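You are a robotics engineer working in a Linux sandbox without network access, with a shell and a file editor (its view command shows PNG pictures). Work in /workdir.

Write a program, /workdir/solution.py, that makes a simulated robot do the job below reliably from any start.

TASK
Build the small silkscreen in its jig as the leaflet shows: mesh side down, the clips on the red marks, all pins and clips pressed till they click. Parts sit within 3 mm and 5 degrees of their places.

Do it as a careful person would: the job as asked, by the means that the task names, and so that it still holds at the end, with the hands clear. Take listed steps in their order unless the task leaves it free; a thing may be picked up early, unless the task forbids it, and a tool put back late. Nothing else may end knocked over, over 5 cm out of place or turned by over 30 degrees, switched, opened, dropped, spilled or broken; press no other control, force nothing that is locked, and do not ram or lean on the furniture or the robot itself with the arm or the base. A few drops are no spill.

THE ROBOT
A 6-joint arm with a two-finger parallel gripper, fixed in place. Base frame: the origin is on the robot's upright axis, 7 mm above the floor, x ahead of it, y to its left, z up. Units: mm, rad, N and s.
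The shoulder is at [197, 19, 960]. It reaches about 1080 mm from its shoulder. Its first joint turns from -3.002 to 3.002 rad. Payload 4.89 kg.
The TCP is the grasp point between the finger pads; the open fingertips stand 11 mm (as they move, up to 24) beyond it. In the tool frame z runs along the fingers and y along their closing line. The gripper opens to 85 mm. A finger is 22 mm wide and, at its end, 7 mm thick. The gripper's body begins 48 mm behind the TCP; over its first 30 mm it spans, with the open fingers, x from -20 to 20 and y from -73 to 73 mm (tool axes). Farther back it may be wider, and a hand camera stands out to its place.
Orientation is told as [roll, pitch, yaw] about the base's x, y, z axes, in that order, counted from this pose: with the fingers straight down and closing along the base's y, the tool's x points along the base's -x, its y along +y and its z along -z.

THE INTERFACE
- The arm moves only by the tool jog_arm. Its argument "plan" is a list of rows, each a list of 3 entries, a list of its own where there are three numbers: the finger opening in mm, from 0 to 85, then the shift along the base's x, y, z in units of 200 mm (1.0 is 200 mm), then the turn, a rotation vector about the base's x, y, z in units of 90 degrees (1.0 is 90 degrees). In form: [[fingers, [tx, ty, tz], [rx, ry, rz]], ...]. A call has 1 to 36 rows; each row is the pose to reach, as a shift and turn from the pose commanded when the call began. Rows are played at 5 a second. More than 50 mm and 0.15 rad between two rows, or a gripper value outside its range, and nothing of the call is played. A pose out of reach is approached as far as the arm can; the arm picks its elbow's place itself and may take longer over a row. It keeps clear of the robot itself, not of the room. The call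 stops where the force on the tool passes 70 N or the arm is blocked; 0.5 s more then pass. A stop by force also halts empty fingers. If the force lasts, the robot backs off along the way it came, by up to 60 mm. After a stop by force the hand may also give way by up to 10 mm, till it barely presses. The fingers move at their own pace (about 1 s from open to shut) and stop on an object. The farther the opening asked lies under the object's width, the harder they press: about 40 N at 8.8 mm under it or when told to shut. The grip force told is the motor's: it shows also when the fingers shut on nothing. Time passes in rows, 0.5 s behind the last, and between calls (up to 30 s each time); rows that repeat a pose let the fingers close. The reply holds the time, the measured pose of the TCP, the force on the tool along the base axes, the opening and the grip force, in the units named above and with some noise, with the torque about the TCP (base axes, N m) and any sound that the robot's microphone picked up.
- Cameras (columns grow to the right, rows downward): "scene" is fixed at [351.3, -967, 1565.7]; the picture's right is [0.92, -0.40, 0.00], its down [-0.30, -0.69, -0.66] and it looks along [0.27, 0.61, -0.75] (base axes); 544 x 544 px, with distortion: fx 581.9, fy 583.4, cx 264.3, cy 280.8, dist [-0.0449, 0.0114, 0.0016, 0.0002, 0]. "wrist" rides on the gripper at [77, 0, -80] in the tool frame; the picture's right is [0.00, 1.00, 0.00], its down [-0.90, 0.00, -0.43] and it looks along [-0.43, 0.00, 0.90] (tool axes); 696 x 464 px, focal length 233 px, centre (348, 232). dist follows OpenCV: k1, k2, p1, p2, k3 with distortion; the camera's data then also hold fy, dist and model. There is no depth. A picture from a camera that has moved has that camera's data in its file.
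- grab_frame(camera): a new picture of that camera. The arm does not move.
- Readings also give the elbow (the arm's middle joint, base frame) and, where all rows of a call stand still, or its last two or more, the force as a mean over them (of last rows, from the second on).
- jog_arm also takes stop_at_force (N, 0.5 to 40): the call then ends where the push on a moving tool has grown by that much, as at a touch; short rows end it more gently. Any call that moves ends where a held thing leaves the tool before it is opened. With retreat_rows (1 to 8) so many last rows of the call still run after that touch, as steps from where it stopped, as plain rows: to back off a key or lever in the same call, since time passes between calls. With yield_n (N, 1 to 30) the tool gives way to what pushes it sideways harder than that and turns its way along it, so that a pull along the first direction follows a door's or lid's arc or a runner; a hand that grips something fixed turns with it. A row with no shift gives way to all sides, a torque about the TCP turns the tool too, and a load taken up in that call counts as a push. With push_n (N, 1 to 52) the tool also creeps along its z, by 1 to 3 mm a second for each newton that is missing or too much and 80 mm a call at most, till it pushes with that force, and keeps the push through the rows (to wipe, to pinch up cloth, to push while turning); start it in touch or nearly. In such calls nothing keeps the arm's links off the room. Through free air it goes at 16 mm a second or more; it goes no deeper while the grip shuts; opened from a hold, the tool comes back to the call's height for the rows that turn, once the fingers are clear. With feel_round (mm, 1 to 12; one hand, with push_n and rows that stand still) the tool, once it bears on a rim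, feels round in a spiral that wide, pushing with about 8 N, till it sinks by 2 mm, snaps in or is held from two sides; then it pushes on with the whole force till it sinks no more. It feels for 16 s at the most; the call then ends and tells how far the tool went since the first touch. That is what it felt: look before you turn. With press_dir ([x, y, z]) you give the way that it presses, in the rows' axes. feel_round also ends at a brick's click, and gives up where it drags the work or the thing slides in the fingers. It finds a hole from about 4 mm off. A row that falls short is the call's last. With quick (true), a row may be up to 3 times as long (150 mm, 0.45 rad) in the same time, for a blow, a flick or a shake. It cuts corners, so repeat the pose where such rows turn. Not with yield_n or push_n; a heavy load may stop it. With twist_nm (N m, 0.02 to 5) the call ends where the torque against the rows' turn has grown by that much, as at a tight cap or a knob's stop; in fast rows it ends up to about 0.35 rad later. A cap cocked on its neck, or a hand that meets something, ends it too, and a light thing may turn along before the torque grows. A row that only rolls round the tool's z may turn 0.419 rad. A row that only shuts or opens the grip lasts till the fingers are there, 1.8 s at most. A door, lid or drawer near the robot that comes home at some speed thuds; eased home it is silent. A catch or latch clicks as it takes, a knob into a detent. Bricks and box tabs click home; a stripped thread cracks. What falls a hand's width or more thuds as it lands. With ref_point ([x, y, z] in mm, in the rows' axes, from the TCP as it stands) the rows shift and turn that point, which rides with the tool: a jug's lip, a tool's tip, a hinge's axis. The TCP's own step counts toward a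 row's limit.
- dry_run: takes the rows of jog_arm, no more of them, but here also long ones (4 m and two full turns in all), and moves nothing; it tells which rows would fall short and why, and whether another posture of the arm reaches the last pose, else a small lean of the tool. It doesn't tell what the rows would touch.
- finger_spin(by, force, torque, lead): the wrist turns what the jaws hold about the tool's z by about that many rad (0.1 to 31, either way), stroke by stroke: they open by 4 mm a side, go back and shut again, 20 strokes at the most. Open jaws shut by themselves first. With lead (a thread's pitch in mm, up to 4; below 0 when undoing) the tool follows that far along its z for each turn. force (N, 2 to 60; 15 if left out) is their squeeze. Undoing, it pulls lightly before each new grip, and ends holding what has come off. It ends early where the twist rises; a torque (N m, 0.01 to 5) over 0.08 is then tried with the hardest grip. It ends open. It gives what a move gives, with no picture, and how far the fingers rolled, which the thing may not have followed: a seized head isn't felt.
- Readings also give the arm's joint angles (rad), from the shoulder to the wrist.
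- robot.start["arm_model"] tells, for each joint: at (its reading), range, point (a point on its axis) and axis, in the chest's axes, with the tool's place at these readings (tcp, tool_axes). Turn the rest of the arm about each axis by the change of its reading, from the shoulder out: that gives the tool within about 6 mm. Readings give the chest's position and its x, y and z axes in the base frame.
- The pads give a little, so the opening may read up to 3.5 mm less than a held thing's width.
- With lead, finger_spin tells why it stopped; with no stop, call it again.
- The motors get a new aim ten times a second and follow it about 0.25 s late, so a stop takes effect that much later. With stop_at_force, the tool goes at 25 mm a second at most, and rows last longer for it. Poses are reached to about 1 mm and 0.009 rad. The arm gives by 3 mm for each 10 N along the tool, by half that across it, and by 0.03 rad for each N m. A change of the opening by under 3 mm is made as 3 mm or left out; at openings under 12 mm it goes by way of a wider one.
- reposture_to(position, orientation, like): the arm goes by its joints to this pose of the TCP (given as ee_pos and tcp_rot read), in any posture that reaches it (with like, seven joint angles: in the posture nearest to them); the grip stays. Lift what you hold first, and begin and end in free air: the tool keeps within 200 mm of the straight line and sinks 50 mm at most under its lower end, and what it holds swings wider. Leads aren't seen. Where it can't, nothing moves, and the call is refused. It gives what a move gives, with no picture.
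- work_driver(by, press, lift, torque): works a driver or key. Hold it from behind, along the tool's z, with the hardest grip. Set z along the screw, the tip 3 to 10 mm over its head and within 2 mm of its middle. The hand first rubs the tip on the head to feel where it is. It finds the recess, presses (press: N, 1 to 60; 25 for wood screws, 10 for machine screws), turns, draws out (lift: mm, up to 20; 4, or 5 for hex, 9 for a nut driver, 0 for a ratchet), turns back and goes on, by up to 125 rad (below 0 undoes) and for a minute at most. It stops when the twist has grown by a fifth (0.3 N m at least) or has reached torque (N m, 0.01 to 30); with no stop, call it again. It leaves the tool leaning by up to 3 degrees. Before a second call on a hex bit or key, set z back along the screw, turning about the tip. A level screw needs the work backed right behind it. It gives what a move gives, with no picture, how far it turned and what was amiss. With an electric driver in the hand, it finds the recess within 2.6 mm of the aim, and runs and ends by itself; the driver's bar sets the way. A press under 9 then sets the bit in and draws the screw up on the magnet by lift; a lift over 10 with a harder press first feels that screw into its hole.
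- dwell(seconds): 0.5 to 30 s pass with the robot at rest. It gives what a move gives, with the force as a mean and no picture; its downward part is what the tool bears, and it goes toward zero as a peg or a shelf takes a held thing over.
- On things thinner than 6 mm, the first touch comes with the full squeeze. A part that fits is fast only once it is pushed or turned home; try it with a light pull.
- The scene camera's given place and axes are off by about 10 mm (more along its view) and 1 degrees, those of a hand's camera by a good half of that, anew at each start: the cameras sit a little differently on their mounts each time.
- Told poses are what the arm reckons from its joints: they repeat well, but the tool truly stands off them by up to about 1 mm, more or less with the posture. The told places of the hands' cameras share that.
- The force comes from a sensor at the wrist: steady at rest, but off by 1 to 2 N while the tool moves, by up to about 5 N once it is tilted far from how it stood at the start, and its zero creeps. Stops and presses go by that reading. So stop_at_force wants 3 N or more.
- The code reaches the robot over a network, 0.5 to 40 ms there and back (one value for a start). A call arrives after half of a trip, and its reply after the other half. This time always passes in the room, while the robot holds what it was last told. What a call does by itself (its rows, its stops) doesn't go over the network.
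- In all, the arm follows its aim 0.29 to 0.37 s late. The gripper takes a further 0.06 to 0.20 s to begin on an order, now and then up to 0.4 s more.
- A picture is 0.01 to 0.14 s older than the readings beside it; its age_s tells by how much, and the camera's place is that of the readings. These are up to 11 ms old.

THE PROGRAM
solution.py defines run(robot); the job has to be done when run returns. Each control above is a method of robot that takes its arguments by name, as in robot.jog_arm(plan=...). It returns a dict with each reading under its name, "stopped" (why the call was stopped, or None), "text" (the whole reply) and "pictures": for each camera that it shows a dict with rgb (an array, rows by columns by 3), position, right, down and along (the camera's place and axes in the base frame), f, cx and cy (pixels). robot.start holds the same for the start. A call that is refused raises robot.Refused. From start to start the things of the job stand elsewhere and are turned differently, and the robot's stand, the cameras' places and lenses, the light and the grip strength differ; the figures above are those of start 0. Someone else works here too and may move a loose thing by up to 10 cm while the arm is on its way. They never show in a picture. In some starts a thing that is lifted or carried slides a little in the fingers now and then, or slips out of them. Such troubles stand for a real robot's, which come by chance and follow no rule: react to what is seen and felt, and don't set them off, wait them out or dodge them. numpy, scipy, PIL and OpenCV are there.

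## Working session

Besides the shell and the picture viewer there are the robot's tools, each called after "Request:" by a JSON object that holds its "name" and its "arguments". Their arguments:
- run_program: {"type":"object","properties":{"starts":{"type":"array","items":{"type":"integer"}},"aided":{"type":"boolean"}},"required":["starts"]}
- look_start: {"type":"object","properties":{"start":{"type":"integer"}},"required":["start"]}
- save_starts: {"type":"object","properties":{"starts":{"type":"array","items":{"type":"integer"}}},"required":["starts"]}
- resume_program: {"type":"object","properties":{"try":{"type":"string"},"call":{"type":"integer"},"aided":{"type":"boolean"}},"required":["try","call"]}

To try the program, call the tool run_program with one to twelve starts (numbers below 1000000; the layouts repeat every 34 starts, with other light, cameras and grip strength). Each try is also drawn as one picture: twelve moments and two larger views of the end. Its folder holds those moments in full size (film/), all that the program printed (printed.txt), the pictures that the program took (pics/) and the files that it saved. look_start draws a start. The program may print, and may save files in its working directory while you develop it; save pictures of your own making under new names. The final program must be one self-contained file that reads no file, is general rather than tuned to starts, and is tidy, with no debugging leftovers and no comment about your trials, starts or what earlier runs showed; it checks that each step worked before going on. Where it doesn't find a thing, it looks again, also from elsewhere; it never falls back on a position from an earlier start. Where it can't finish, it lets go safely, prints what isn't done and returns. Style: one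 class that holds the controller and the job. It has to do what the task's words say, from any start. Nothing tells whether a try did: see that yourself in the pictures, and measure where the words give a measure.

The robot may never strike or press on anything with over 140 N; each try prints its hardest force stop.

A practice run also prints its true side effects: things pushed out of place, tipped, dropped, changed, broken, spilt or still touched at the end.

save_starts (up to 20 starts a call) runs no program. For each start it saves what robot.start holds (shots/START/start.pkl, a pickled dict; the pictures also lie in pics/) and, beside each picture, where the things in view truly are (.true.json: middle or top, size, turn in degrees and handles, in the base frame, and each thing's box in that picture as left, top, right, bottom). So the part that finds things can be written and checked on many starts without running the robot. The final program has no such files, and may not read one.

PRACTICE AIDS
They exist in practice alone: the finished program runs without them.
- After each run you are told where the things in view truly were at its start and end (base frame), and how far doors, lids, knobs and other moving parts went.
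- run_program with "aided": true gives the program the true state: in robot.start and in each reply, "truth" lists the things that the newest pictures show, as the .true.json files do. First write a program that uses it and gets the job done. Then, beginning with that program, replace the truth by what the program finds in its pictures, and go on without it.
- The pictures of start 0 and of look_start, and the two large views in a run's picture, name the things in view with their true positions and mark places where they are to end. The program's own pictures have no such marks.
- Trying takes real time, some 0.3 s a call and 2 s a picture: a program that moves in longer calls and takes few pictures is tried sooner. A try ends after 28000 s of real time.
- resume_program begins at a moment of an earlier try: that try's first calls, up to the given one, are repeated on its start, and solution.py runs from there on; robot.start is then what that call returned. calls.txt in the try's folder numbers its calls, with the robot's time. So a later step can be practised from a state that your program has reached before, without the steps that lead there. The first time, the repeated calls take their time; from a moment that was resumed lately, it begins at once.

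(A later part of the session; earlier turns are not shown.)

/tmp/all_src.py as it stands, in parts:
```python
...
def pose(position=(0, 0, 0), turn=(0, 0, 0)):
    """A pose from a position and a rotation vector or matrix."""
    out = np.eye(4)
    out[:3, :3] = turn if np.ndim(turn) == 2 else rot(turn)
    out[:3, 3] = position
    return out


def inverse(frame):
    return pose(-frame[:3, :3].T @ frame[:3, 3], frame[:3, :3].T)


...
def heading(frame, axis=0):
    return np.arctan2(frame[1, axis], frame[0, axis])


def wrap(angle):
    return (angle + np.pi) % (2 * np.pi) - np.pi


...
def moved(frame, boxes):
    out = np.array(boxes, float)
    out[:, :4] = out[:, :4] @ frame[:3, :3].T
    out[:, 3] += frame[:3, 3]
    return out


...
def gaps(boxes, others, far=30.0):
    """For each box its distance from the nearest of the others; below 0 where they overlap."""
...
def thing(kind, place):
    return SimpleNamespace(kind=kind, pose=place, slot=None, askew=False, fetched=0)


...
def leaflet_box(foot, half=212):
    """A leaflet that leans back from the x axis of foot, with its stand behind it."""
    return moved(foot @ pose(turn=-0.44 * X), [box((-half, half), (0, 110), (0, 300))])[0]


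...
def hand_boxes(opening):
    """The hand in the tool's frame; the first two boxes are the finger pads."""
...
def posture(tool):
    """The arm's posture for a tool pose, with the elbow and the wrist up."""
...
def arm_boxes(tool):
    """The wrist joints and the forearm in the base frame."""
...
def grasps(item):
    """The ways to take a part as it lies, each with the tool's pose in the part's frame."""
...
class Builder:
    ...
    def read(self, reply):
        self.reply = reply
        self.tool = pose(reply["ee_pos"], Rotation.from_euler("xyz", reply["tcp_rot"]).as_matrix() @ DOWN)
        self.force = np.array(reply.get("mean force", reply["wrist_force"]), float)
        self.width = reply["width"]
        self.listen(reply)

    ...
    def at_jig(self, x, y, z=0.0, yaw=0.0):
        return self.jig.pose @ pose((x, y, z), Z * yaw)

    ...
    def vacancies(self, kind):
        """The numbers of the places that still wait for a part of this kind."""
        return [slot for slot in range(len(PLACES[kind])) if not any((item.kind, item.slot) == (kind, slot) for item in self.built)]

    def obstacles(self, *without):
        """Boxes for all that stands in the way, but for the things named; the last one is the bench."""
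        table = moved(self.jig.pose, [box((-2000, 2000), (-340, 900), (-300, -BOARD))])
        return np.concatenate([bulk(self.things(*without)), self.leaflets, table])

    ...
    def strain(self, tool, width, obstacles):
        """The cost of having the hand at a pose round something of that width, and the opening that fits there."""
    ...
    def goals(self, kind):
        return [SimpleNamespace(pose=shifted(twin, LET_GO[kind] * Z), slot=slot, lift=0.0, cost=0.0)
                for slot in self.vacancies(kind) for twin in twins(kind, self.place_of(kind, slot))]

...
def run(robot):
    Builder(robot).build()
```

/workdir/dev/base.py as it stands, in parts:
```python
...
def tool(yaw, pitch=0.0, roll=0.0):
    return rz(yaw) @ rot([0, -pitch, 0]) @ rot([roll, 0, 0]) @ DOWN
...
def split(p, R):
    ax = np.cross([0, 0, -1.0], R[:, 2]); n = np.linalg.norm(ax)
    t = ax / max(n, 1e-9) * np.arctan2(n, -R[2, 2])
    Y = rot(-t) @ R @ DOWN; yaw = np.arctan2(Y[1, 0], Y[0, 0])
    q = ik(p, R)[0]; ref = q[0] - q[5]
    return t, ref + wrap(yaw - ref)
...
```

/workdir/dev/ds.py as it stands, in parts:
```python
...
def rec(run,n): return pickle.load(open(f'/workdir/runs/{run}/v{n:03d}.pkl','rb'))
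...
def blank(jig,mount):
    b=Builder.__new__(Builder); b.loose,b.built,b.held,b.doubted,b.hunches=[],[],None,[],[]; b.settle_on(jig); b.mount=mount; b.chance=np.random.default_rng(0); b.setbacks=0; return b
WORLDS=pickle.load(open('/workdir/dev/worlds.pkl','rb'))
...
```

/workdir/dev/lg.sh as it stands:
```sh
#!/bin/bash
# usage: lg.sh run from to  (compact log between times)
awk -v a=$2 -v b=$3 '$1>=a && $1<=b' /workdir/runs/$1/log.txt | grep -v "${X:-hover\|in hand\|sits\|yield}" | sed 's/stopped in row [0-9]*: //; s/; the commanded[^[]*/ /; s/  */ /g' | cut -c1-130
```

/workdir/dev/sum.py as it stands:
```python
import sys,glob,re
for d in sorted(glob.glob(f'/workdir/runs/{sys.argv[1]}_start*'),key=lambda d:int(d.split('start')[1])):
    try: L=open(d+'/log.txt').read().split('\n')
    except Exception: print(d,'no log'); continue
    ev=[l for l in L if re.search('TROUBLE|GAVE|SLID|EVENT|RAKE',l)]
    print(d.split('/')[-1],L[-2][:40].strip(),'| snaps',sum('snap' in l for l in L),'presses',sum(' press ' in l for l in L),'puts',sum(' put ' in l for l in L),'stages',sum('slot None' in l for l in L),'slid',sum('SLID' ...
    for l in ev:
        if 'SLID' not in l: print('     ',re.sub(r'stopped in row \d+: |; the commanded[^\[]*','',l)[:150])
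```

Request:
{"name": "run_program", "arguments": {"starts": [3,29,1,4,6,9,10,11,12,13,14,17], "aided": true}}

```text
start 3: the program ran to its end; ended at 726 s after 419 calls; force stops 0; side effects: none; picture: runs/022_start3/film.png
truly, at the start (base frame, mm): long frame bar middle [673.0, -376.0, 757.0], turned 10.0 degrees; short frame bar middle [389.0, -322.0, 757.0], turned -103.0 degrees; long frame bar middle [714.0, -289.0, 757.0], turned -164.0 degrees; short frame bar middle [460.0, -357.0, 757.0], turned -95.0 degrees; yellow mesh panel middle [654.0, -779.0, 757.0], turned -92.0 degrees; corner pin middle [385.0, -445.0, 754.0], turned 49.0 degrees; corner pin middle [479.0, -803.0, 755.0], turned 133.0 degrees; corner pin middle [388.0, -676.0, 754.0], turned -177.0 degrees; corner pin middle [527.0, -299.0, 754.0], turned 77.0 degrees; red frame clip middle [397.0, -566.0, 755.0], turned 12.0 degrees; red frame clip middle [431.0, -828.0, 755.0], turned -21.0 degrees; red frame clip middle [508.0, -699.0, 755.0], turned 45.0 degrees; red frame clip middle [556.0, -790.0, 755.0], turned -2.0 degrees; brass thumb nut middle [482.0, -29.0, 754.0], turned -88.0 degrees; green pilot lens middle [553.0, 4.0, 773.0], turned -88.0 degrees; brass thumb nut middle [480.0, 27.0, 754.0], turned -88.0 degrees
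truly, at the end (base frame, mm): long frame bar middle [680.0, -556.0, 766.0], turned 91.0 degrees; short frame bar middle [609.0, -464.0, 766.0], turned -178.0 degrees; long frame bar middle [542.0, -560.0, 766.0], turned 91.0 degrees; short frame bar middle [613.0, -652.0, 766.0], turned -179.0 degrees; yellow mesh panel middle [611.0, -559.0, 766.0], turned -89.0 degrees; corner pin middle [540.0, -466.0, 772.0], turned 135.0 degrees; corner pin middle [682.0, -650.0, 772.0], turned 53.0 degrees; corner pin middle [544.0, -654.0, 772.0], turned -130.0 degrees; corner pin middle [678.0, -462.0, 772.0], turned 46.0 degrees; red frame clip middle [676.0, -517.0, 772.0], turned 92.0 degrees; red frame clip middle [547.0, -600.0, 772.0], turned -88.0 degrees; red frame clip middle [678.0, -597.0, 772.0], turned 91.0 degrees; red frame clip middle [545.0, -520.0, 772.0], turned -88.0 degrees; silkscreen leaflet middle [850.0, -657.0, 880.0], turned -92.0 degrees; worn rubber middle [631.0, -948.0, 751.0], turned 2.0 degrees
The silkscreen is built.

start 29: the program ran to its end; ended at 1752 s after 982 calls; force stops 0; side effects: none; picture: runs/022_start29/film.png
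truly, at the start (base frame, mm): long frame bar middle [725.0, -342.0, 751.0], turned -4.0 degrees; short frame bar middle [546.0, -293.0, 751.0], turned -88.0 degrees; long frame bar middle [744.0, -292.0, 751.0], turned -1.0 degrees; short frame bar middle [589.0, -272.0, 751.0], turned -89.0 degrees; yellow mesh panel middle [803.0, -717.0, 751.0], turned -91.0 degrees; corner pin middle [771.0, -199.0, 748.0], turned -154.0 degrees; corner pin middle [519.0, -561.0, 749.0], turned 107.0 degrees; corner pin middle [528.0, -468.0, 748.0], turned 27.0 degrees; corner pin middle [708.0, -746.0, 748.0], turned 17.0 degrees; red frame clip middle [545.0, -655.0, 748.0], turned -141.0 degrees; red frame clip middle [691.0, -676.0, 748.0], turned -150.0 degrees; red frame clip middle [628.0, -656.0, 748.0], turned 177.0 degrees; red frame clip middle [606.0, -593.0, 748.0], turned -111.0 degrees; brass thumb nut middle [612.0, 35.0, 748.0], turned -89.0 degrees; green pilot lens middle [684.0, 67.0, 766.0], turned -89.0 degrees; brass thumb nut middle [611.0, 91.0, 748.0], turned -89.0 degrees
truly, at the end (base frame, mm): long frame bar middle [667.0, -497.0, 760.0], turned -89.0 degrees; short frame bar middle [738.0, -589.0, 760.0], turned -179.0 degrees; long frame bar middle [805.0, -494.0, 760.0], turned 91.0 degrees; short frame bar middle [734.0, -401.0, 760.0], turned 1.0 degrees; yellow mesh panel middle [803.0, -717.0, 751.0], turned -91.0 degrees; corner pin middle [803.0, -400.0, 766.0], turned 52.0 degrees; corner pin middle [665.0, -403.0, 766.0], turned 144.0 degrees; corner pin middle [669.0, -591.0, 766.0], turned -140.0 degrees; corner pin middle [614.0, -217.0, 749.0], turned 102.0 degrees; red frame clip middle [545.0, -655.0, 748.0], turned -141.0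 degrees; red frame clip middle [691.0, -676.0, 748.0], turned -150.0 degrees; red frame clip middle [628.0, -656.0, 748.0], turned 177.0 degrees; red frame clip middle [606.0, -593.0, 748.0], turned -111.0 degrees; brass thumb nut middle [612.0, 35.0, 748.0], turned -89.0 degrees; green pilot lens middle [684.0, 67.0, 766.0], turned -89.0 degrees; brass thumb nut middle [611.0, 91.0, 748.0], turned -89.0 degrees
Not done: pin, panel, clip, clip, clip, clip still to be fitted (no progress).

start 1: the program ran to its end; ended at 738 s after 410 calls; force stops 0; side effects: none; picture: runs/022_start1/film.png
truly, at the start (base frame, mm): long frame bar middle [343.0, 587.0, 749.0], turned 81.0 degrees; short frame bar middle [283.0, 359.0, 749.0], turned 179.0 degrees; long frame bar middle [514.0, 694.0, 749.0], turned -176.0 degrees; short frame bar middle [234.0, 479.0, 749.0], turned 88.0 degrees; yellow mesh panel middle [721.0, 597.0, 749.0], turned 87.0 degrees; corner pin middle [701.0, 428.0, 746.0], turned -120.0 degrees; corner pin middle [748.0, 421.0, 747.0], turned -123.0 degrees; corner pin middle [323.0, 441.0, 746.0], turned 69.0 degrees; corner pin middle [603.0, 382.0, 747.0], turned -147.0 degrees; red frame clip middle [825.0, 434.0, 747.0], turned -22.0 degrees; red frame clip middle [827.0, 649.0, 747.0], turned 22.0 degrees; red frame clip middle [646.0, 440.0, 747.0], turned 136.0 degrees; red frame clip middle [409.0, 368.0, 747.0], turned -164.0 degrees
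truly, at the end (base frame, mm): long frame bar middle [513.0, 514.0, 758.0], turned 3.0 degrees; short frame bar middle [416.0, 580.0, 758.0], turned 93.0 degrees; long frame bar middle [507.0, 652.0, 758.0], turned -178.0 degrees; short frame bar middle [604.0, 587.0, 758.0], turned 92.0 degrees; yellow mesh panel middle [510.0, 583.0, 758.0], turned -177.0 degrees; corner pin middle [419.0, 510.0, 765.0], turned -174.0 degrees; corner pin middle [413.0, 648.0, 765.0], turned 128.0 degrees; corner pin middle [601.0, 656.0, 765.0], turned -177.0 degrees; corner pin middle [607.0, 519.0, 765.0], turned -33.0 degrees; red frame clip middle [553.0, 520.0, 764.0], turned -177.0 degrees; red frame clip middle [467.0, 647.0, 764.0], turned 3.0 degrees; red frame clip middle [473.0, 516.0, 764.0], turned 3.0 degrees; red frame clip middle [547.0, 651.0, 764.0], turned -178.0 degrees; silkscreen leaflet middle [571.0, 839.0, 872.0], turned 5.0 degrees; worn rubber middle [900.0, 609.0, 744.0], turned 92.0 degrees
The silkscreen is built.

start 4: the program ran to its end; ended at 684 s after 390 calls; force stops 0; side effects: none; picture: runs/022_start4/film.png
truly, at the start (base frame, mm): long frame bar middle [617.0, -370.0, 741.0], turned 7.0 degrees; short frame bar middle [413.0, -337.0, 741.0], turned -82.0 degrees; long frame bar middle [628.0, -310.0, 741.0], turned 5.0 degrees; short frame bar middle [463.0, -300.0, 741.0], turned -76.0 degrees; yellow mesh panel middle [690.0, -747.0, 742.0], turned 3.0 degrees; corner pin middle [489.0, -648.0, 738.0], turned -156.0 degrees; corner pin middle [637.0, -221.0, 739.0], turned 101.0 degrees; corner pin middle [544.0, -595.0, 743.0], turned 157.0 degrees; corner pin middle [390.0, -491.0, 738.0],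 turned -146.0 degrees; red frame clip middle [440.0, -676.0, 739.0], turned 79.0 degrees; red frame clip middle [549.0, -750.0, 739.0], turned 143.0 degrees; red frame clip middle [500.0, -695.0, 739.0], turned 145.0 degrees; red frame clip middle [562.0, -858.0, 739.0], turned -86.0 degrees; brass thumb nut middle [476.0, 3.0, 739.0], turned -85.0 degrees; green pilot lens middle [545.0, 41.0, 757.0], turned -85.0 degrees; brass thumb nut middle [471.0, 59.0, 739.0], turned -85.0 degrees
truly, at the end (base frame, mm): long frame bar middle [707.0, -511.0, 751.0], turned -85.0 degrees; short frame bar middle [647.0, -610.0, 750.0], turned 5.0 degrees; long frame bar middle [570.0, -523.0, 751.0], turned -85.0 degrees; short frame bar middle [630.0, -423.0, 750.0], turned 5.0 degrees; yellow mesh panel middle [638.0, -517.0, 751.0], turned -85.0 degrees; corner pin middle [561.0, -429.0, 757.0], turned 140.0 degrees; corner pin middle [699.0, -417.0, 757.0], turned 59.0 degrees; corner pin middle [578.0, -616.0, 757.0], turned -175.0 degrees; corner pin middle [715.0, -604.0, 757.0], turned 65.0 degrees; red frame clip middle [707.0, -552.0, 756.0], turned 95.0 degrees; red frame clip middle [569.0, -483.0, 756.0], turned 95.0 degrees; red frame clip middle [700.0, -472.0, 756.0], turned 95.0 degrees; red frame clip middle [576.0, -563.0, 756.0], turned -85.0 degrees; silkscreen leaflet middle [894.0, -442.0, 864.0], turned -91.0 degrees
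The silkscreen is built.

start 6: the program ran to its end; ended at 809 s after 453 calls; force stops 0; side effects: none; picture: runs/022_start6/film.png
truly, at the start (base frame, mm): long frame bar middle [189.0, 569.0, 752.0], turned -92.0 degrees; short frame bar middle [365.0, 348.0, 752.0], turned -169.0 degrees; long frame bar middle [247.0, 577.0, 752.0], turned 91.0 degrees; short frame bar middle [248.0, 409.0, 752.0], turned -3.0 degrees; yellow mesh panel middle [700.0, 611.0, 753.0], turned 75.0 degrees; corner pin middle [598.0, 649.0, 749.0], turned 29.0 degrees; corner pin middle [632.0, 424.0, 750.0], turned 157.0 degrees; corner pin middle [307.0, 695.0, 749.0], turned 112.0 degrees; corner pin middle [295.0, 464.0, 749.0], turned -36.0 degrees; red frame clip middle [777.0, 462.0, 750.0], turned -155.0 degrees; red frame clip middle [316.0, 591.0, 750.0], turned 154.0 degrees; red frame clip middle [700.0, 394.0, 750.0], turned 141.0 degrees; red frame clip middle [571.0, 359.0, 750.0], turned 133.0 degrees
truly, at the end (base frame, mm): long frame bar middle [464.0, 642.0, 762.0], turned -179.0 degrees; short frame bar middle [559.0, 575.0, 761.0], turned -89.0 degrees; long frame bar middle [466.0, 504.0, 762.0], turned 1.0 degrees; short frame bar middle [371.0, 571.0, 761.0], turned -89.0 degrees; yellow mesh panel middle [465.0, 573.0, 762.0], turned 1.0 degrees; corner pin middle [560.0, 506.0, 768.0], turned -107.0 degrees; corner pin middle [370.0, 641.0, 768.0], turned 82.0 degrees; corner pin middle [372.0, 502.0, 768.0], turned -133.0 degrees; corner pin middle [558.0, 644.0, 768.0], turned 144.0 degrees; red frame clip middle [425.0, 507.0, 767.0], turned -179.0 degrees; red frame clip middle [505.0, 508.0, 767.0], turned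 -179.0 degrees; red frame clip middle [424.0, 638.0, 767.0], turned 1.0 degrees; red frame clip middle [504.0, 640.0, 767.0], turned -179.0 degrees; silkscreen leaflet middle [423.0, 860.0, 875.0], turned 7.0 degrees; worn rubber middle [855.0, 589.0, 747.0], turned 91.0 degrees
The silkscreen is built.

start 9: the program ran to its end; ended at 759 s after 436 calls; force stops 0; side effects: none; picture: runs/022_start9/film.png
truly, at the start (base frame, mm): long frame bar middle [674.0, -381.0, 750.0], turned 8.0 degrees; short frame bar middle [470.0, -319.0, 750.0], turned -89.0 degrees; long frame bar middle [723.0, -280.0, 750.0], turned 168.0 degrees; short frame bar middle [536.0, -332.0, 750.0], turned -90.0 degrees; yellow mesh panel middle [691.0, -738.0, 750.0], turned -179.0 degrees; corner pin middle [504.0, -728.0, 747.0], turned -39.0 degrees; corner pin middle [419.0, -320.0, 748.0], turned -155.0 degrees; corner pin middle [517.0, -532.0, 748.0], turned 21.0 degrees; corner pin middle [434.0, -688.0, 747.0], turned -162.0 degrees; red frame clip middle [428.0, -516.0, 748.0], turned -74.0 degrees; red frame clip middle [555.0, -730.0, 748.0], turned 157.0 degrees; red frame clip middle [458.0, -848.0, 748.0], turned -139.0 degrees; red frame clip middle [529.0, -620.0, 748.0], turned 4.0 degrees; brass thumb nut middle [558.0, -16.0, 748.0], turned -92.0 degrees; green pilot lens middle [632.0, 12.0, 766.0], turned -92.0 degrees; red fuse carrier middle [633.0, 52.0, 761.0], turned -92.0 degrees
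truly, at the end (base frame, mm): long frame bar middle [721.0, -554.0, 759.0], turned -92.0 degrees; short frame bar middle [649.0, -646.0, 759.0], turned -2.0 degrees; long frame bar middle [584.0, -549.0, 759.0], turned 88.0 degrees; short frame bar middle [656.0, -457.0, 759.0], turned -2.0 degrees; yellow mesh panel middle [652.0, -552.0, 759.0], turned -92.0 degrees; corner pin middle [587.0, -455.0, 766.0], turned 129.0 degrees; corner pin middle [580.0, -643.0, 766.0], turned -128.0 degrees; corner pin middle [718.0, -648.0, 766.0], turned 169.0 degrees; corner pin middle [725.0, -460.0, 766.0], turned 44.0 degrees; red frame clip middle [588.0, -509.0, 765.0], turned -92.0 degrees; red frame clip middle [716.0, -594.0, 765.0], turned 88.0 degrees; red frame clip middle [585.0, -589.0, 765.0], turned -92.0 degrees; red frame clip middle [719.0, -514.0, 765.0], turned 88.0 degrees; silkscreen leaflet middle [934.0, -623.0, 873.0], turned -99.0 degrees
The silkscreen is built.

start 10: the program ran to its end; ended at 730 s after 417 calls; force stops 0; side effects: none; picture: runs/022_start10/film.png
truly, at the start (base frame, mm): long frame bar middle [709.0, -331.0, 744.0], turned 3.0 degrees; short frame bar middle [660.0, -185.0, 744.0], turned -171.0 degrees; long frame bar middle [689.0, -280.0, 744.0], turned 5.0 degrees; short frame bar middle [538.0, -293.0, 744.0], turned -96.0 degrees; yellow mesh panel middle [717.0, -714.0, 744.0], turned -14.0 degrees; corner pin middle [486.0, -537.0, 741.0], turned -165.0 degrees; corner pin middle [589.0, -247.0, 742.0], turned -91.0 degrees; corner pin middle [567.0, -743.0, 741.0], turned -68.0 degrees; corner pin middle [736.0, -231.0, 741.0], turned -47.0 degrees; red frame clip middle [491.0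, -674.0, 741.0], turned 138.0 degrees; red frame clip middle [569.0, -641.0, 741.0], turned -14.0 degrees; red frame clip middle [579.0, -440.0, 741.0], turned -86.0 degrees; red frame clip middle [581.0, -519.0, 741.0], turned -34.0 degrees; green pilot lens middle [611.0, 60.0, 759.0], turned -85.0 degrees; brass thumb nut middle [541.0, 24.0, 741.0], turned -85.0 degrees; red fuse carrier middle [607.0, 100.0, 755.0], turned -85.0 degrees
truly, at the end (base frame, mm): long frame bar middle [768.0, -491.0, 753.0], turned 95.0 degrees; short frame bar middle [692.0, -403.0, 753.0], turned -175.0 degrees; long frame bar middle [631.0, -503.0, 753.0], turned -85.0 degrees; short frame bar middle [707.0, -591.0, 753.0], turned -175.0 degrees; yellow mesh panel middle [700.0, -497.0, 753.0], turned -85.0 degrees; corner pin middle [623.0, -410.0, 759.0], turned 131.0 degrees; corner pin middle [760.0, -397.0, 759.0], turned 64.0 degrees; corner pin middle [639.0, -597.0, 759.0], turned -128.0 degrees; corner pin middle [776.0, -585.0, 759.0], turned -159.0 degrees; red frame clip middle [631.0, -463.0, 758.0], turned 95.0 degrees; red frame clip middle [769.0, -532.0, 758.0], turned -85.0 degrees; red frame clip middle [638.0, -543.0, 758.0], turned 95.0 degrees; red frame clip middle [762.0, -452.0, 758.0], turned -85.0 degrees; silkscreen leaflet middle [953.0, -574.0, 866.0], turned -78.0 degrees; worn rubber middle [742.0, -886.0, 738.0], turned 5.0 degrees
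The silkscreen is built.

start 11: the program ran to its end; ended at 715 s after 416 calls; force stops 1, the hardest at 70 N; side effects: none; picture: runs/022_start11/film.png
truly, at the start (base frame, mm): long frame bar middle [560.0, -506.0, 745.0], turned -6.0 degrees; short frame bar middle [312.0, -354.0, 745.0], turned 112.0 degrees; long frame bar middle [606.0, -429.0, 745.0], turned 169.0 degrees; short frame bar middle [418.0, -430.0, 745.0], turned -96.0 degrees; yellow mesh panel middle [515.0, -926.0, 745.0], turned 97.0 degrees; corner pin middle [610.0, -371.0, 742.0], turned -90.0 degrees; corner pin middle [316.0, -818.0, 743.0], turned -132.0 degrees; corner pin middle [326.0, -759.0, 742.0], turned 137.0 degrees; corner pin middle [459.0, -391.0, 742.0], turned 1.0 degrees; red frame clip middle [309.0, -692.0, 742.0], turned 129.0 degrees; red frame clip middle [311.0, -947.0, 742.0], turned 90.0 degrees; red frame clip middle [414.0, -625.0, 742.0], turned -152.0 degrees; red frame clip middle [412.0, -764.0, 742.0], turned -176.0 degrees; green pilot lens middle [554.0, -105.0, 761.0], turned -96.0 degrees; brass thumb nut middle [479.0, -128.0, 742.0], turned -96.0 degrees; framed glass middle [680.0, -228.0, 741.0], turned -6.0 degrees
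truly, at the end (base frame, mm): long frame bar middle [604.0, -677.0, 754.0], turned -96.0 degrees; short frame bar middle [545.0, -576.0, 754.0], turned 174.0 degrees; long frame bar middle [467.0, -662.0, 754.0], turned 84.0 degrees; short frame bar middle [525.0, -763.0, 754.0], turned 174.0 degrees; yellow mesh panel middle [535.0, -670.0, 754.0], turned 84.0 degrees; corner pin middle [593.0, -771.0, 760.0], turned 81.0 degrees; corner pin middle [477.0, -569.0, 760.0], turned 120.0 degrees; corner pin middle [614.0, -584.0, 760.0], turned 51.0 degrees; corner pin middle [456.0, -756.0, 760.0], turned -141.0 degrees; red frame clip middle [474.0, -623.0, 760.0], turned 84.0 degrees; red frame clip middle [466.0, -702.0, 760.0], turned 84.0 degrees; red frame clip middle [596.0, -717.0, 760.0], turned 84.0 degrees; red frame clip middle [605.0, -637.0, 760.0], turned 84.0 degrees; silkscreen leaflet middle [778.0, -696.0, 868.0], turned -96.0 degrees; worn rubber middle [503.0, -1059.0, 739.0], turned -6.0 degrees
The silkscreen is built.

start 12: the program ran to its end; ended at 706 s after 394 calls; force stops 0; side effects: none; picture: runs/022_start12/film.png
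truly, at the start (base frame, mm): long frame bar middle [439.0, 547.0, 742.0], turned 97.0 degrees; short frame bar middle [287.0, 335.0, 742.0], turned 168.0 degrees; long frame bar middle [330.0, 533.0, 742.0], turned -57.0 degrees; short frame bar middle [377.0, 404.0, 742.0], turned 0.0 degrees; yellow mesh panel middle [827.0, 605.0, 742.0], turned 30.0 degrees; corner pin middle [680.0, 432.0, 739.0], turned 123.0 degrees; corner pin middle [494.0, 429.0, 740.0], turned 67.0 degrees; corner pin middle [594.0, 334.0, 739.0], turned 59.0 degrees; corner pin middle [503.0, 331.0, 739.0], turned -47.0 degrees; red frame clip middle [789.0, 422.0, 740.0], turned 46.0 degrees; red frame clip middle [860.0, 337.0, 740.0], turned -11.0 degrees; red frame clip middle [773.0, 355.0, 740.0], turned -119.0 degrees; red frame clip middle [868.0, 462.0, 740.0], turned 46.0 degrees
truly, at the end (base frame, mm): long frame bar middle [599.0, 619.0, 751.0], turned 0.0 degrees; short frame bar middle [692.0, 549.0, 751.0], turned 89.0 degrees; long frame bar middle [598.0, 481.0, 751.0], turned 179.0 degrees; short frame bar middle [504.0, 551.0, 751.0], turned 89.0 degrees; yellow mesh panel middle [599.0, 551.0, 751.0], turned 0.0 degrees; corner pin middle [692.0, 480.0, 758.0], turned -45.0 degrees; corner pin middle [693.0, 618.0, 758.0], turned -127.0 degrees; corner pin middle [505.0, 620.0, 758.0], turned 133.0 degrees; corner pin middle [504.0, 482.0, 758.0], turned -137.0 degrees; red frame clip middle [559.0, 617.0, 757.0], turned 0.0 degrees; red frame clip middle [558.0, 485.0, 757.0], turned -1.0 degrees; red frame clip middle [638.0, 485.0, 757.0], turned 0.0 degrees; red frame clip middle [639.0, 616.0, 757.0], turned -1.0 degrees; silkscreen leaflet middle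 [605.0, 829.0, 865.0], turned 3.0 degrees; worn rubber middle [989.0, 556.0, 737.0], turned 90.0 degrees
The silkscreen is built.

start 13: the program ran to its end; ended at 856 s after 495 calls; force stops 0; side effects: none; picture: runs/022_start13/film.png
truly, at the start (base frame, mm): long frame bar middle [283.0, 552.0, 755.0], turned 89.0 degrees; short frame bar middle [419.0, 324.0, 755.0], turned 162.0 degrees; long frame bar middle [231.0, 553.0, 755.0], turned 89.0 degrees; short frame bar middle [221.0, 385.0, 755.0], turned -162.0 degrees; yellow mesh panel middle [716.0, 532.0, 756.0], turned -79.0 degrees; corner pin middle [567.0, 388.0, 752.0], turned 54.0 degrees; corner pin middle [303.0, 597.0, 754.0], turned -176.0 degrees; corner pin middle [151.0, 587.0, 752.0], turned 133.0 degrees; corner pin middle [508.0, 427.0, 752.0], turned 66.0 degrees; red frame clip middle [625.0, 402.0, 753.0], turned 10.0 degrees; red frame clip middle [376.0, 425.0, 753.0], turned 105.0 degrees; red frame clip middle [740.0, 370.0, 753.0], turned -163.0 degrees; red frame clip middle [619.0, 323.0, 753.0], turned 151.0 degrees; brass thumb nut middle [-87.0, 438.0, 753.0], turned -1.0 degrees; green pilot lens middle [-116.0, 511.0, 771.0], turned -1.0 degrees; framed glass middle [-5.0, 646.0, 751.0], turned 89.0 degrees
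truly, at the end (base frame, mm): long frame bar middle [449.0, 610.0, 765.0], turned -1.0 degrees; short frame bar middle [542.0, 539.0, 764.0], turned 89.0 degrees; long frame bar middle [446.0, 472.0, 765.0], turned -1.0 degrees; short frame bar middle [354.0, 543.0, 764.0], turned -91.0 degrees; yellow mesh panel middle [448.0, 541.0, 765.0], turned 179.0 degrees; corner pin middle [540.0, 470.0, 771.0], turned -45.0 degrees; corner pin middle [543.0, 608.0, 771.0], turned 102.0 degrees; corner pin middle [352.0, 474.0, 771.0], turned -134.0 degrees; corner pin middle [355.0, 612.0, 771.0], turned 132.0 degrees; red frame clip middle [410.0, 607.0, 770.0], turned -1.0 degrees; red frame clip middle [487.0, 474.0, 770.0], turned -1.0 degrees; red frame clip middle [407.0, 476.0, 770.0], turned 178.0 degrees; red frame clip middle [490.0, 605.0, 770.0], turned 179.0 degrees; silkscreen leaflet middle [425.0, 816.0, 878.0], turned 2.0 degrees; worn rubber middle [839.0, 542.0, 750.0], turned 89.0 degrees
The silkscreen is built.

start 14: the program ran to its end; ended at 862 s after 493 calls; force stops 0; side effects: none; picture: runs/022_start14/film.png
truly, at the start (base frame, mm): long frame bar middle [567.0, -502.0, 755.0], turned -2.0 degrees; short frame bar middle [373.0, -409.0, 755.0], turned -105.0 degrees; long frame bar middle [583.0, -425.0, 755.0], turned -16.0 degrees; short frame bar middle [437.0, -410.0, 755.0], turned -94.0 degrees; yellow mesh panel middle [571.0, -889.0, 755.0], turned -9.0 degrees; corner pin middle [373.0, -542.0, 752.0], turned -92.0 degrees; corner pin middle [351.0, -705.0, 752.0], turned 127.0 degrees; corner pin middle [374.0, -846.0, 752.0], turned 79.0 degrees; corner pin middle [393.0, -940.0, 752.0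], turned -102.0 degrees; red frame clip middle [346.0, -780.0, 753.0], turned 28.0 degrees; red frame clip middle [430.0, -832.0, 753.0], turned -126.0 degrees; red frame clip middle [446.0, -699.0, 753.0], turned 19.0 degrees; red frame clip middle [446.0, -627.0, 753.0], turned -71.0 degrees
truly, at the end (base frame, mm): long frame bar middle [634.0, -648.0, 764.0], turned -94.0 degrees; short frame bar middle [559.0, -738.0, 764.0], turned 176.0 degrees; long frame bar middle [496.0, -639.0, 764.0], turned -94.0 degrees; short frame bar middle [571.0, -549.0, 764.0], turned -4.0 degrees; yellow mesh panel middle [565.0, -643.0, 764.0], turned -94.0 degrees; corner pin middle [628.0, -742.0, 771.0], turned -168.0 degrees; corner pin middle [502.0, -545.0, 771.0], turned 119.0 degrees; corner pin middle [640.0, -554.0, 771.0], turned 91.0 degrees; corner pin middle [490.0, -733.0, 771.0], turned -139.0 degrees; red frame clip middle [497.0, -679.0, 770.0], turned -94.0 degrees; red frame clip middle [633.0, -607.0, 770.0], turned 87.0 degrees; red frame clip middle [502.0, -599.0, 770.0], turned 86.0 degrees; red frame clip middle [628.0, -687.0, 770.0], turned 87.0 degrees; silkscreen leaflet middle [837.0, -661.0, 878.0], turned -81.0 degrees
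The silkscreen is built.

start 17: the program ran to its end; ended at 698 s after 401 calls; force stops 0; side effects: none; picture: runs/022_start17/film.png
truly, at the start (base frame, mm): long frame bar middle [692.0, -367.0, 742.0], turned -4.0 degrees; short frame bar middle [461.0, -301.0, 742.0], turned -93.0 degrees; long frame bar middle [668.0, -316.0, 742.0], turned -1.0 degrees; short frame bar middle [723.0, -275.0, 742.0], turned 0.0 degrees; yellow mesh panel middle [715.0, -766.0, 742.0], turned -83.0 degrees; corner pin middle [724.0, -398.0, 739.0], turned -153.0 degrees; corner pin middle [517.0, -714.0, 740.0], turned -41.0 degrees; corner pin middle [525.0, -345.0, 739.0], turned 60.0 degrees; corner pin middle [546.0, -509.0, 739.0], turned 179.0 degrees; red frame clip middle [440.0, -505.0, 740.0], turned -111.0 degrees; red frame clip middle [582.0, -689.0, 740.0], turned -99.0 degrees; red frame clip middle [464.0, -781.0, 740.0], turned 124.0 degrees; red frame clip middle [531.0, -794.0, 740.0], turned -38.0 degrees; green pilot lens middle [646.0, 24.0, 758.0], turned -92.0 degrees; red fuse carrier middle [647.0, 64.0, 753.0], turned -92.0 degrees; brass thumb nut middle [573.0, -4.0, 740.0], turned -92.0 degrees
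truly, at the end (base frame, mm): long frame bar middle [739.0, -542.0, 751.0], turned 88.0 degrees; short frame bar middle [667.0, -634.0, 751.0], turned -2.0 degrees; long frame bar middle [601.0, -537.0, 751.0], turned -92.0 degrees; short frame bar middle [673.0, -446.0, 751.0], turned -2.0 degrees; yellow mesh panel middle [669.0, -541.0, 751.0], turned -92.0 degrees; corner pin middle [736.0, -636.0, 758.0], turned 78.0 degrees; corner pin middle [742.0, -448.0, 758.0], turned 59.0 degrees; corner pin middle [604.0, -444.0, 758.0], turned 134.0 degrees; corner pin middle [598.0, -631.0, 758.0], turned -135.0 degrees; red frame clip middle [602.0, -579.0, 757.0], turned -92.0 degrees; red frame clip middle [736.0, -503.0, 757.0], turned 88.0 degrees; red frame clip middle [605.0, -499.0, 757.0], turned 88.0 degrees; red frame clip middle [734.0, -583.0, 757.0], turned -92.0 degrees; silkscreen leaflet middle [928.0, -555.0, 865.0], turned -98.0 degrees; worn rubber middle [667.0, -931.0, 737.0], turned -2.0 degrees
The silkscreen is built.
```

```bash
cd /workdir; python dev/sum.py 022 | sed 's/  */ /g' | cut -c1-130 | head -50; dev/lg.sh 022_start29 330 620 | cut -c1-110 | tail -32
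```

```text
022_start1 738 DONE | snaps 8 presses 8 puts 15 stages 2 slid 1
022_start3 726 DONE | snaps 8 presses 8 puts 13 stages 0 slid 1
 94 TROUBLE stopped on the way the held thing left the tool[-134.92 55.69 96.52]
022_start4 684 DONE | snaps 8 presses 8 puts 15 stages 1 slid 0
022_start6 809 DONE | snaps 8 presses 8 puts 15 stages 2 slid 2
 379 TROUBLE stopped on the way the held thing left the tool[-70.88 48.59 91.82]
022_start9 759 DONE | snaps 8 presses 8 puts 14 stages 1 slid 0
 349 TROUBLE a pin isn't where it was None [115.73 -38.78 75.32]
022_start10 730 DONE | snaps 8 presses 9 puts 18 stages 1 slid 1
022_start11 715 DONE | snaps 9 presses 8 puts 15 stages 2 slid 1
 413 EVENT the force on the tool passed its limit at 70 N (the readings are from af heard: snap [0.5 0.1 0.2]
022_start12 706 DONE | snaps 8 presses 8 puts 16 stages 1 slid 1
022_start13 856 DONE | snaps 8 presses 9 puts 16 stages 2 slid 0
 258 TROUBLE the fingers missed a pin None [-138.25 51.01 30.62]
022_start14 862 DONE | snaps 8 presses 8 puts 21 stages 4 slid 2
 87 TROUBLE a long bar was moved None [-218.56 3.16 59.32]
022_start17 698 DONE | snaps 8 presses 8 puts 18 stages 1 slid 1
022_start29 1752 GAVE UP | snaps 3 presses 3 puts 49 stages 42 slid 0
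 456 RAKE [-32.24 31.87 0.68] None
 1752 GAVE UP
 360 inspect pin [52, 53] merit 0.74 tilt 80.3 [-297.53 42.36 -2.67] T [-0.6 1. 1.3] tilt 76/80
 360 way cost 6.3 slot None lean 0/0 cam high 32 32
 370 shut short -0.1 15.5 40.6
 382 put (0, 0) short -1.7 [ 1. -0.2 0. ]
 394 inspect pin [56, 57] merit 0.75 tilt 77.0 [-280.27 -118.88 -1.52] T [-0.8 0.2 0.3] tilt 76/77
 394 way cost 2.5 slot 2 lean 48/28 cam high 32 32
 409 shut short 0.5 15.5 40.7
 420 put (0, 0) short 1.2 [ 1.7 -0.5 1. ]
 433 press 20 N touch 5.4 end [ 0.42 -0.71 -0.5 ] snap
 443 inspect pin [60, 61] merit 0.80 tilt 77.2 [250.52 -34.66 -1.46] T [-0.8 -0.7 0.2] tilt 76/77
 456 RAKE [-32.24 31.87 0.68] None
 465 inspect pin [62, 63] merit 0.03 tilt 73.9 [224.44 -59.21 -1.77] T [3.4 6.5 1.8] tilt 91/74
 465 round merit 0.79 tilt 92.3 [217.81 -55.27 -0.84] T [-0.8 0.4 -0.3] tilt 91/92
 465 way cost 6.6 slot None lean 16/16 cam low 47 47 ROUGH
 483 shut short 0.2 30.0 40.3
 491 put (0, 0) short -1.2 [ 0.6 -0.4 1.7]
 501 inspect pin [65, 66] merit 0.70 tilt 90.5 [-280.07 -120.74 -1.13] T [-0. 0.5 0.1] tilt 91/90
 501 way cost 5.3 slot None lean 0/0 cam high 32 32
 515 shut short -0.2 15.5 40.1
 520 put (0, 0) short -1.3 [ 0.3 -0.4 0.9]
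 533 inspect pin [69, 70] merit 0.75 tilt 91.2 [-279.86 -120.08 -0.92] T [ 0.3 0.6 -0.1] tilt 91/91
 533 way cost 5.3 slot None lean 0/0 cam high 32 32
 546 shut short -0.0 15.5 40.3
 552 put (0, 0) short -1.2 [ 0.4 -0.1 1.7]
 564 inspect pin [73, 74] merit 0.73 tilt 91.2 [-280.11 -120.3 -0.94] T [-0.5 0.4 -0.1] tilt 91/91
 564 way cost 5.3 slot None lean 0/0 cam high 32 32
 578 shut short 0.2 15.5 40.6
 583 put (0, 0) short -1.5 [-0.4 0.1 1. ]
 596 inspect pin [77, 78] merit 0.74 tilt 90.8 [-280.17 -119.72 -0.91] T [-0. 0.3 -0.1] tilt 91/91
 596 way cost 5.3 slot None lean 0/0 cam high 32 32
 609 shut short 0.1 15.5 41.3
 615 put (0, 0) short -1.2 [-0.1 -0.1 1.3]
```

```bash
cd /workdir && cat >> dev/ds.py <<'E'
def state(run,n):
    r=rec(run,n); b=blank(r['world'][0][1],r['mount']); s=int(run.split('start')[1]); b.opening=b.width=85
    for k,p,slot in r['world'][2:]:
        t=thing(k,p); t.slot=slot; t.merit=0.5; (b.loose if slot is None else b.built).append(t)
    P=b.jig.pose@inverse(WORLDS[s%34][0])@WORLDS[s%34][2]
    b.leaflets=[leaflet_box(P)]+[leaflet_box(b.at_jig(x,105,-9),300) for x in (640,-760)]
    return b
E
cat > dev/t27.py <<'E'
exec(open('/workdir/dev/ds.py').read())
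b=state('022_start29',71); it=[i for i in b.loose if i.kind=='pin'][0]; O=b.obstacles(it)
print(b.vacancies('pin'), np.degrees(wrap(heading(it.pose,2)-np.arctan2(-it.pose[1,3],-it.pose[0,3]))))
for g in grasps(it):
    T=it.pose@g.tool; c=b.strain(T,16,O)[0]; c2=min(b.strain(q.pose@g.tool,16,O)[0] for q in b.goals('pin'))
    if g.tool[2,2]<-0.5: print('%.0f %.0f'%(np.degrees(np.arccos(-T[2,2])),np.degrees(np.arccos(-g.tool[2,2]))),g.cost,'%.1f %.1f roll %.2f'%(c,c2,posture(T).roll),gaps(arm_boxes(T),O).min(),gaps(moved(T,hand_boxes(22)),O).min().round(1), posture(T).stretch.round())
E
python dev/t27.py; grep -B8 -A3 EVENT runs/022_start11/log.txt | sed 's/  */ /g' | cut -c1-170; grep -h -B1 "put ([^0]\|put (0, [^0]" runs/022_start*/log.txt | sed 's/  */ /g'| cut -c1-60 | tr '\n' ';'
```

```text
[0] 33.85338788128867
48 44 1.0 inf inf roll -1.03 30.0 -1.9 342.0
41 50 1.0 1.0 inf roll -1.02 30.0 1.5 351.0
34 57 1.0 0.5 inf roll -1.01 30.0 1.5 366.0
34 57 0.0 0.5 inf roll 2.13 30.0 1.5 366.0
41 50 0.0 1.0 inf roll 2.12 30.0 1.5 351.0
48 44 0.0 1.7 inf roll 2.11 30.0 1.5 342.0
48 44 2.0 inf inf roll -1.04 30.0 0.1 340.0
41 50 2.0 1.0 inf roll -1.03 30.0 3.5 350.0
34 57 2.0 0.5 inf roll -1.01 30.0 3.5 364.0
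34 57 1.0 0.5 inf roll 2.13 30.0 3.5 364.0
41 50 1.0 1.0 inf roll 2.11 30.0 3.5 350.0
48 44 1.0 1.7 inf roll 2.10 30.0 3.5 340.0
 374 inspect pin [52, 53] merit 0.65 tilt 77.3 [-279.45 -44.81 -1.8 ] T [-0.4 -0. -0.2] tilt 76/77
 374 way cost 2.3 slot 2 lean 48/28 cam high 32 32
 384 hover 54 [-0.54 -0.09 -0.04] support 0.72
 388 shut short 0.7 15.6 38.8
 393 in hand 55 [-0. 0. -0.58] 0.06 sure 0.96 w 15.6 T [ 0. -0.1 -1. ] tilt 0/0
 398 yield 8 [0.32 0.31 5.9 ] True
 400 yield 14 [0.42 0.31 0.3 ] False
 400 put (0, 0) short 0.3 [ 2.5 -3.4 2.8]
 413 EVENT stopped in row 5: the force on the tool passed its limit at 70 N (the readings are from af heard: snap [0.5 0.1 0.2]
 413 press 0 N touch 6.4 end [ 0.21 -0.29 -0.5 ] snap
 423 inspect pin [56, 57] merit 0.58 tilt 77.3 [-308.29 40.12 -1.46] T [-0.8 -0.2 -0.6] tilt 76/77
 423 way cost 3.1 slot 0 lean 48/28 cam high 32 32
 397 put (0, 0) short 10.7 [-1. 2.4 3.4]; 401 put (1, 0) short 10.6 [-0.3 2.6 3.8]; 405 put (-1, 0) short 10.8 [-0.8 2.1 3.1]; 409 put (0, 1) short 10.9 [-1.4 2.2 5.6];--; 417 yield 14 [-0.04 -0.72 -0.52] False; 417 put (0, -1) short -0.5 [-0.6 1.5 4.5];--; 352 put (0, 0) short 11.1 [-0.7 0.9 1.1]; 356 put (1, 0) short 11.2 [-0.3 0.9 0.8]; 362 yield 8 [-0.1 -0.66 -0.04] False; 362 put (-1, 0) short -0.0 [-0.7 0.2 4.2];--; 457 put (0, 0) short 11.4 [-0.2 -0.8 1.5]; 461 put (1, 0) short 11.5 [-1. -0.9 1.8]; 467 yield 8 [-0.07 -0.06 0.53] False; 467 put (-1, 0) short 0.5 [-1.3 -0.1 0.4];--; 274 put (0, 0) short 8.0 [-0.7 0.1 -0.6]; 278 put (1, 0) short 8.8 [-1.4 -0.1 0.7]; 282 put (-1, 0) short 0.6 [-1.6 3.3 4. ];--; 404 put (0, 0) short 11.1 [0. 0.7 5.2]; 408 put (1, 0) short 11.2 [-0.6 -0.4 0. ]; 415 yield 8 [-0.1 -0.22 0.87] False; 415 put (-1, 0) short 0.9 [ 0.1 -0.4 2.1];--; 252 put (0, 0) short 10.9 [ 1.2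 -0.3 1. ]; 256 put (1, 0) short 10.7 [ 1.5 -0.2 0.9]; 260 put (-1, 0) short 10.5 [ 1.2 -0.1 0.5]; 264 put (0, 1) short 10.9 [ 1.1 -0.1 1.2]; 270 yield 8 [ 0.13 -0.23 0.12] False; 270 put (0, -1) short 0.1 [ 0.8 -0.4 0.3];--; 336 yield 14 [-0.2 0.67 -0.97] False; 336 put (1, 0) short -1.0 [-0.9 -0.2 3.9];
```

```bash
cd /workdir && grep -n " 40[5-9]\.\| 41[0-4]\." runs/022_start11/calls.txt | cut -c1-260 | head -12; grep -n -i "limit" runs/016_start28/calls.txt runs/016_start28/log.txt | cut -c1-250 | head; cat >> dev/t27.py <<'E'
g=[g for g in grasps(it) if g.tool[2,2]<-0.7][1]
for q in b.goals('pin'):
    T=q.pose@g.tool; a=posture(T); G=gaps(moved(T,hand_boxes(22)),O); print(a.feasible,round(a.roll,2),a.stretch.round(),gaps(arm_boxes(T),O).min().round(),G.argmin(),G.min().round(1),end=' | ')
E
python dev/t27.py | tail -1
```

```text
223:223 405.2 s jog_arm
224:224 406.2 s jog_arm
225:225 407.9 s jog_arm
226:226 409.6 s jog_arm
227:227 411.2 s jog_arm
228:228 412.9 s jog_arm
229:229 414.1 s jog_arm
True 0.74 751.0 30.0 1 -1.6 | True 0.45 720.0 30.0 1 -1.5 | True 0.2 698.0 30.0 1 -1.5 | True -0.04 685.0 30.0 0 -1.5 | True -0.28 685.0 30.0 0 -1.5 | True -0.54 695.0 30.0 0 -1.5 | True -0.84 717.0 30.0 13 -5.1 | True -1.18 749.0 30.0 0 -1.6 | True -1.54 792.0 30.0 0 -1.5 | False -1.89 844.0 30.0 0 -1.5 | False -2.19 898.0 30.0 0 -1.4 | False -2.44 949.0 30.0 0 -1.4 | False -2.66 992.0 30.0 0 -1.4 | False -2.84 1026.0 30.0 0 -0.3 | False -3.01 1048.0 30.0 0 1.1 | False 3.12 1058.0 30.0 1 1.9 | False 2.96 1055.0 17.0 1 1.0 | False 2.79 1041.0 -12.0 12 -31.7 | False 2.59 1014.0 -17.0 12 -47.5 | False 2.37 976.0 -11.0 12 -48.6 | False 2.1 930.0 -0.0 13 -37.7 | False 1.78 879.0 19.0 13 -18.9 | False 1.42 830.0 30.0 1 -1.5 | True 1.06 787.0 30.0 1 -1.5 | 
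```

```bash
cd /workdir && for f in runs/022_start*/log.txt; do grep -B8 "put (1, 0)" $f | grep "inspect\|way\|hover\|in hand\|SLID" | sed 's/  */ /g; s/inspect pin \[[0-9, ]*\]//'| cut -c1-100 | tr '\n' ';' ; grep -q "put (1, 0)" $f && echo $f; done
```

```text
 380  merit 0.59 tilt 80.5 [-265.18 56.51 -1.14] T [-0.5 0.5 -0.2] tilt 76/81; 380 way cost 3.4 slot 0 lean 48/28 cam high 32 32; 384 hover 54 [-0.36 0.08 -0.04] support 0.72; 394 in hand 55 [-0. 0. 0.27] 0.06 sure 0.82 w 15.6 T [ 0.3 0.5 -0.4] tilt 2/0;runs/022_start10/log.txt
 330  merit 0.43 tilt 74.5 [ -95.56 -216.35 -1.63] T [ 0. -0.2 0.5] tilt 76/75; 330 way cost 3.9 slot 3 lean 41/35 cam high 32 32; 340 hover 50 [-0.17 -0.13 -0.05] support 0.31; 349 in hand 51 [-0. 0. -0.41] 0.07 sure 0.69 w 15.5 T [-0.6 0. 0. ] tilt 3/0;runs/022_start12/log.txt
 434  merit 0.46 tilt 77.8 [ 120.67 -153.14 -1.44] T [-0.4 0.3 -0.3] tilt 76/78; 434 way cost 3.1 slot 1 lean 41/35 cam high 32 32; 440 hover 82 [-0.33 -0.09 -0.04] support 0.53; 455 in hand 83 [ 0. 0. -1.05] 0.07 sure 0.83 w 15.6 T [ 1.5 -1.1 -1.1] tilt 4/0;runs/022_start13/log.txt
 260 inspect short bar [52, 53] merit 0.90 tilt 0.3 [-220.9 -206.68 -9.46] T [-0.9 1.4 -0.7] tilt 0/; 260 way cost 0.0 slot 0 lean 11/12 cam low 38 38; 263 hover 54 [-0.22 0.1 -0.04] support 0.86; 272 in hand 55 [ 0.64 -0.04 0.43] 0.01 sure 0.81 w 22.0 T [ 0.3 1. -1. ] tilt 0/0; 383  merit 0.68 tilt 79.4 [ 303.62 -151.77 -1.13] T [-0.5 0.8 -1.4] tilt 76/79; 383 way cost 2.4 slot 1 lean 48/28 cam high 32 32; 393 hover 67 [ 0.42 0.24 -0.08] support 0.81; 402 in hand 68 [-0. 0. -0.44] 0.05 sure 0.92 w 15.7 T [-1.1 -0.3 -0.8] tilt 0/0;runs/022_start14/log.txt
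 234  merit 0.47 tilt 75.2 [ -27.37 -121. -2.05] T [-1. -0.5 0.6] tilt 76/75; 234 way cost 3.7 slot 1 lean 41/35 cam high 32 32; 240 hover 42 [-0.12 0.28 -0.03] support 0.46; 250 in hand 43 [-0. 0. 0.07] 0.04 sure 0.38 w 16.0 T [-1. -1. 0.1] tilt 6/0;runs/022_start17/log.txt
 312  merit 0.66 tilt 83.4 [ 116.35 -157.05 -1.02] T [ 0.2 -0.1 -0.9] tilt 76/83; 312 way cost 4.1 slot 3 lean 41/42 cam high 32 32; 316 hover 50 [ 0.35 -0.08 -0.04] support 0.57; 325 in hand 51 [0. 0. 0.8] -0.05 sure 0.74 w 15.6 T [ 0.3 -0.1 0.7] tilt 7/0;runs/022_start4/log.txt
```

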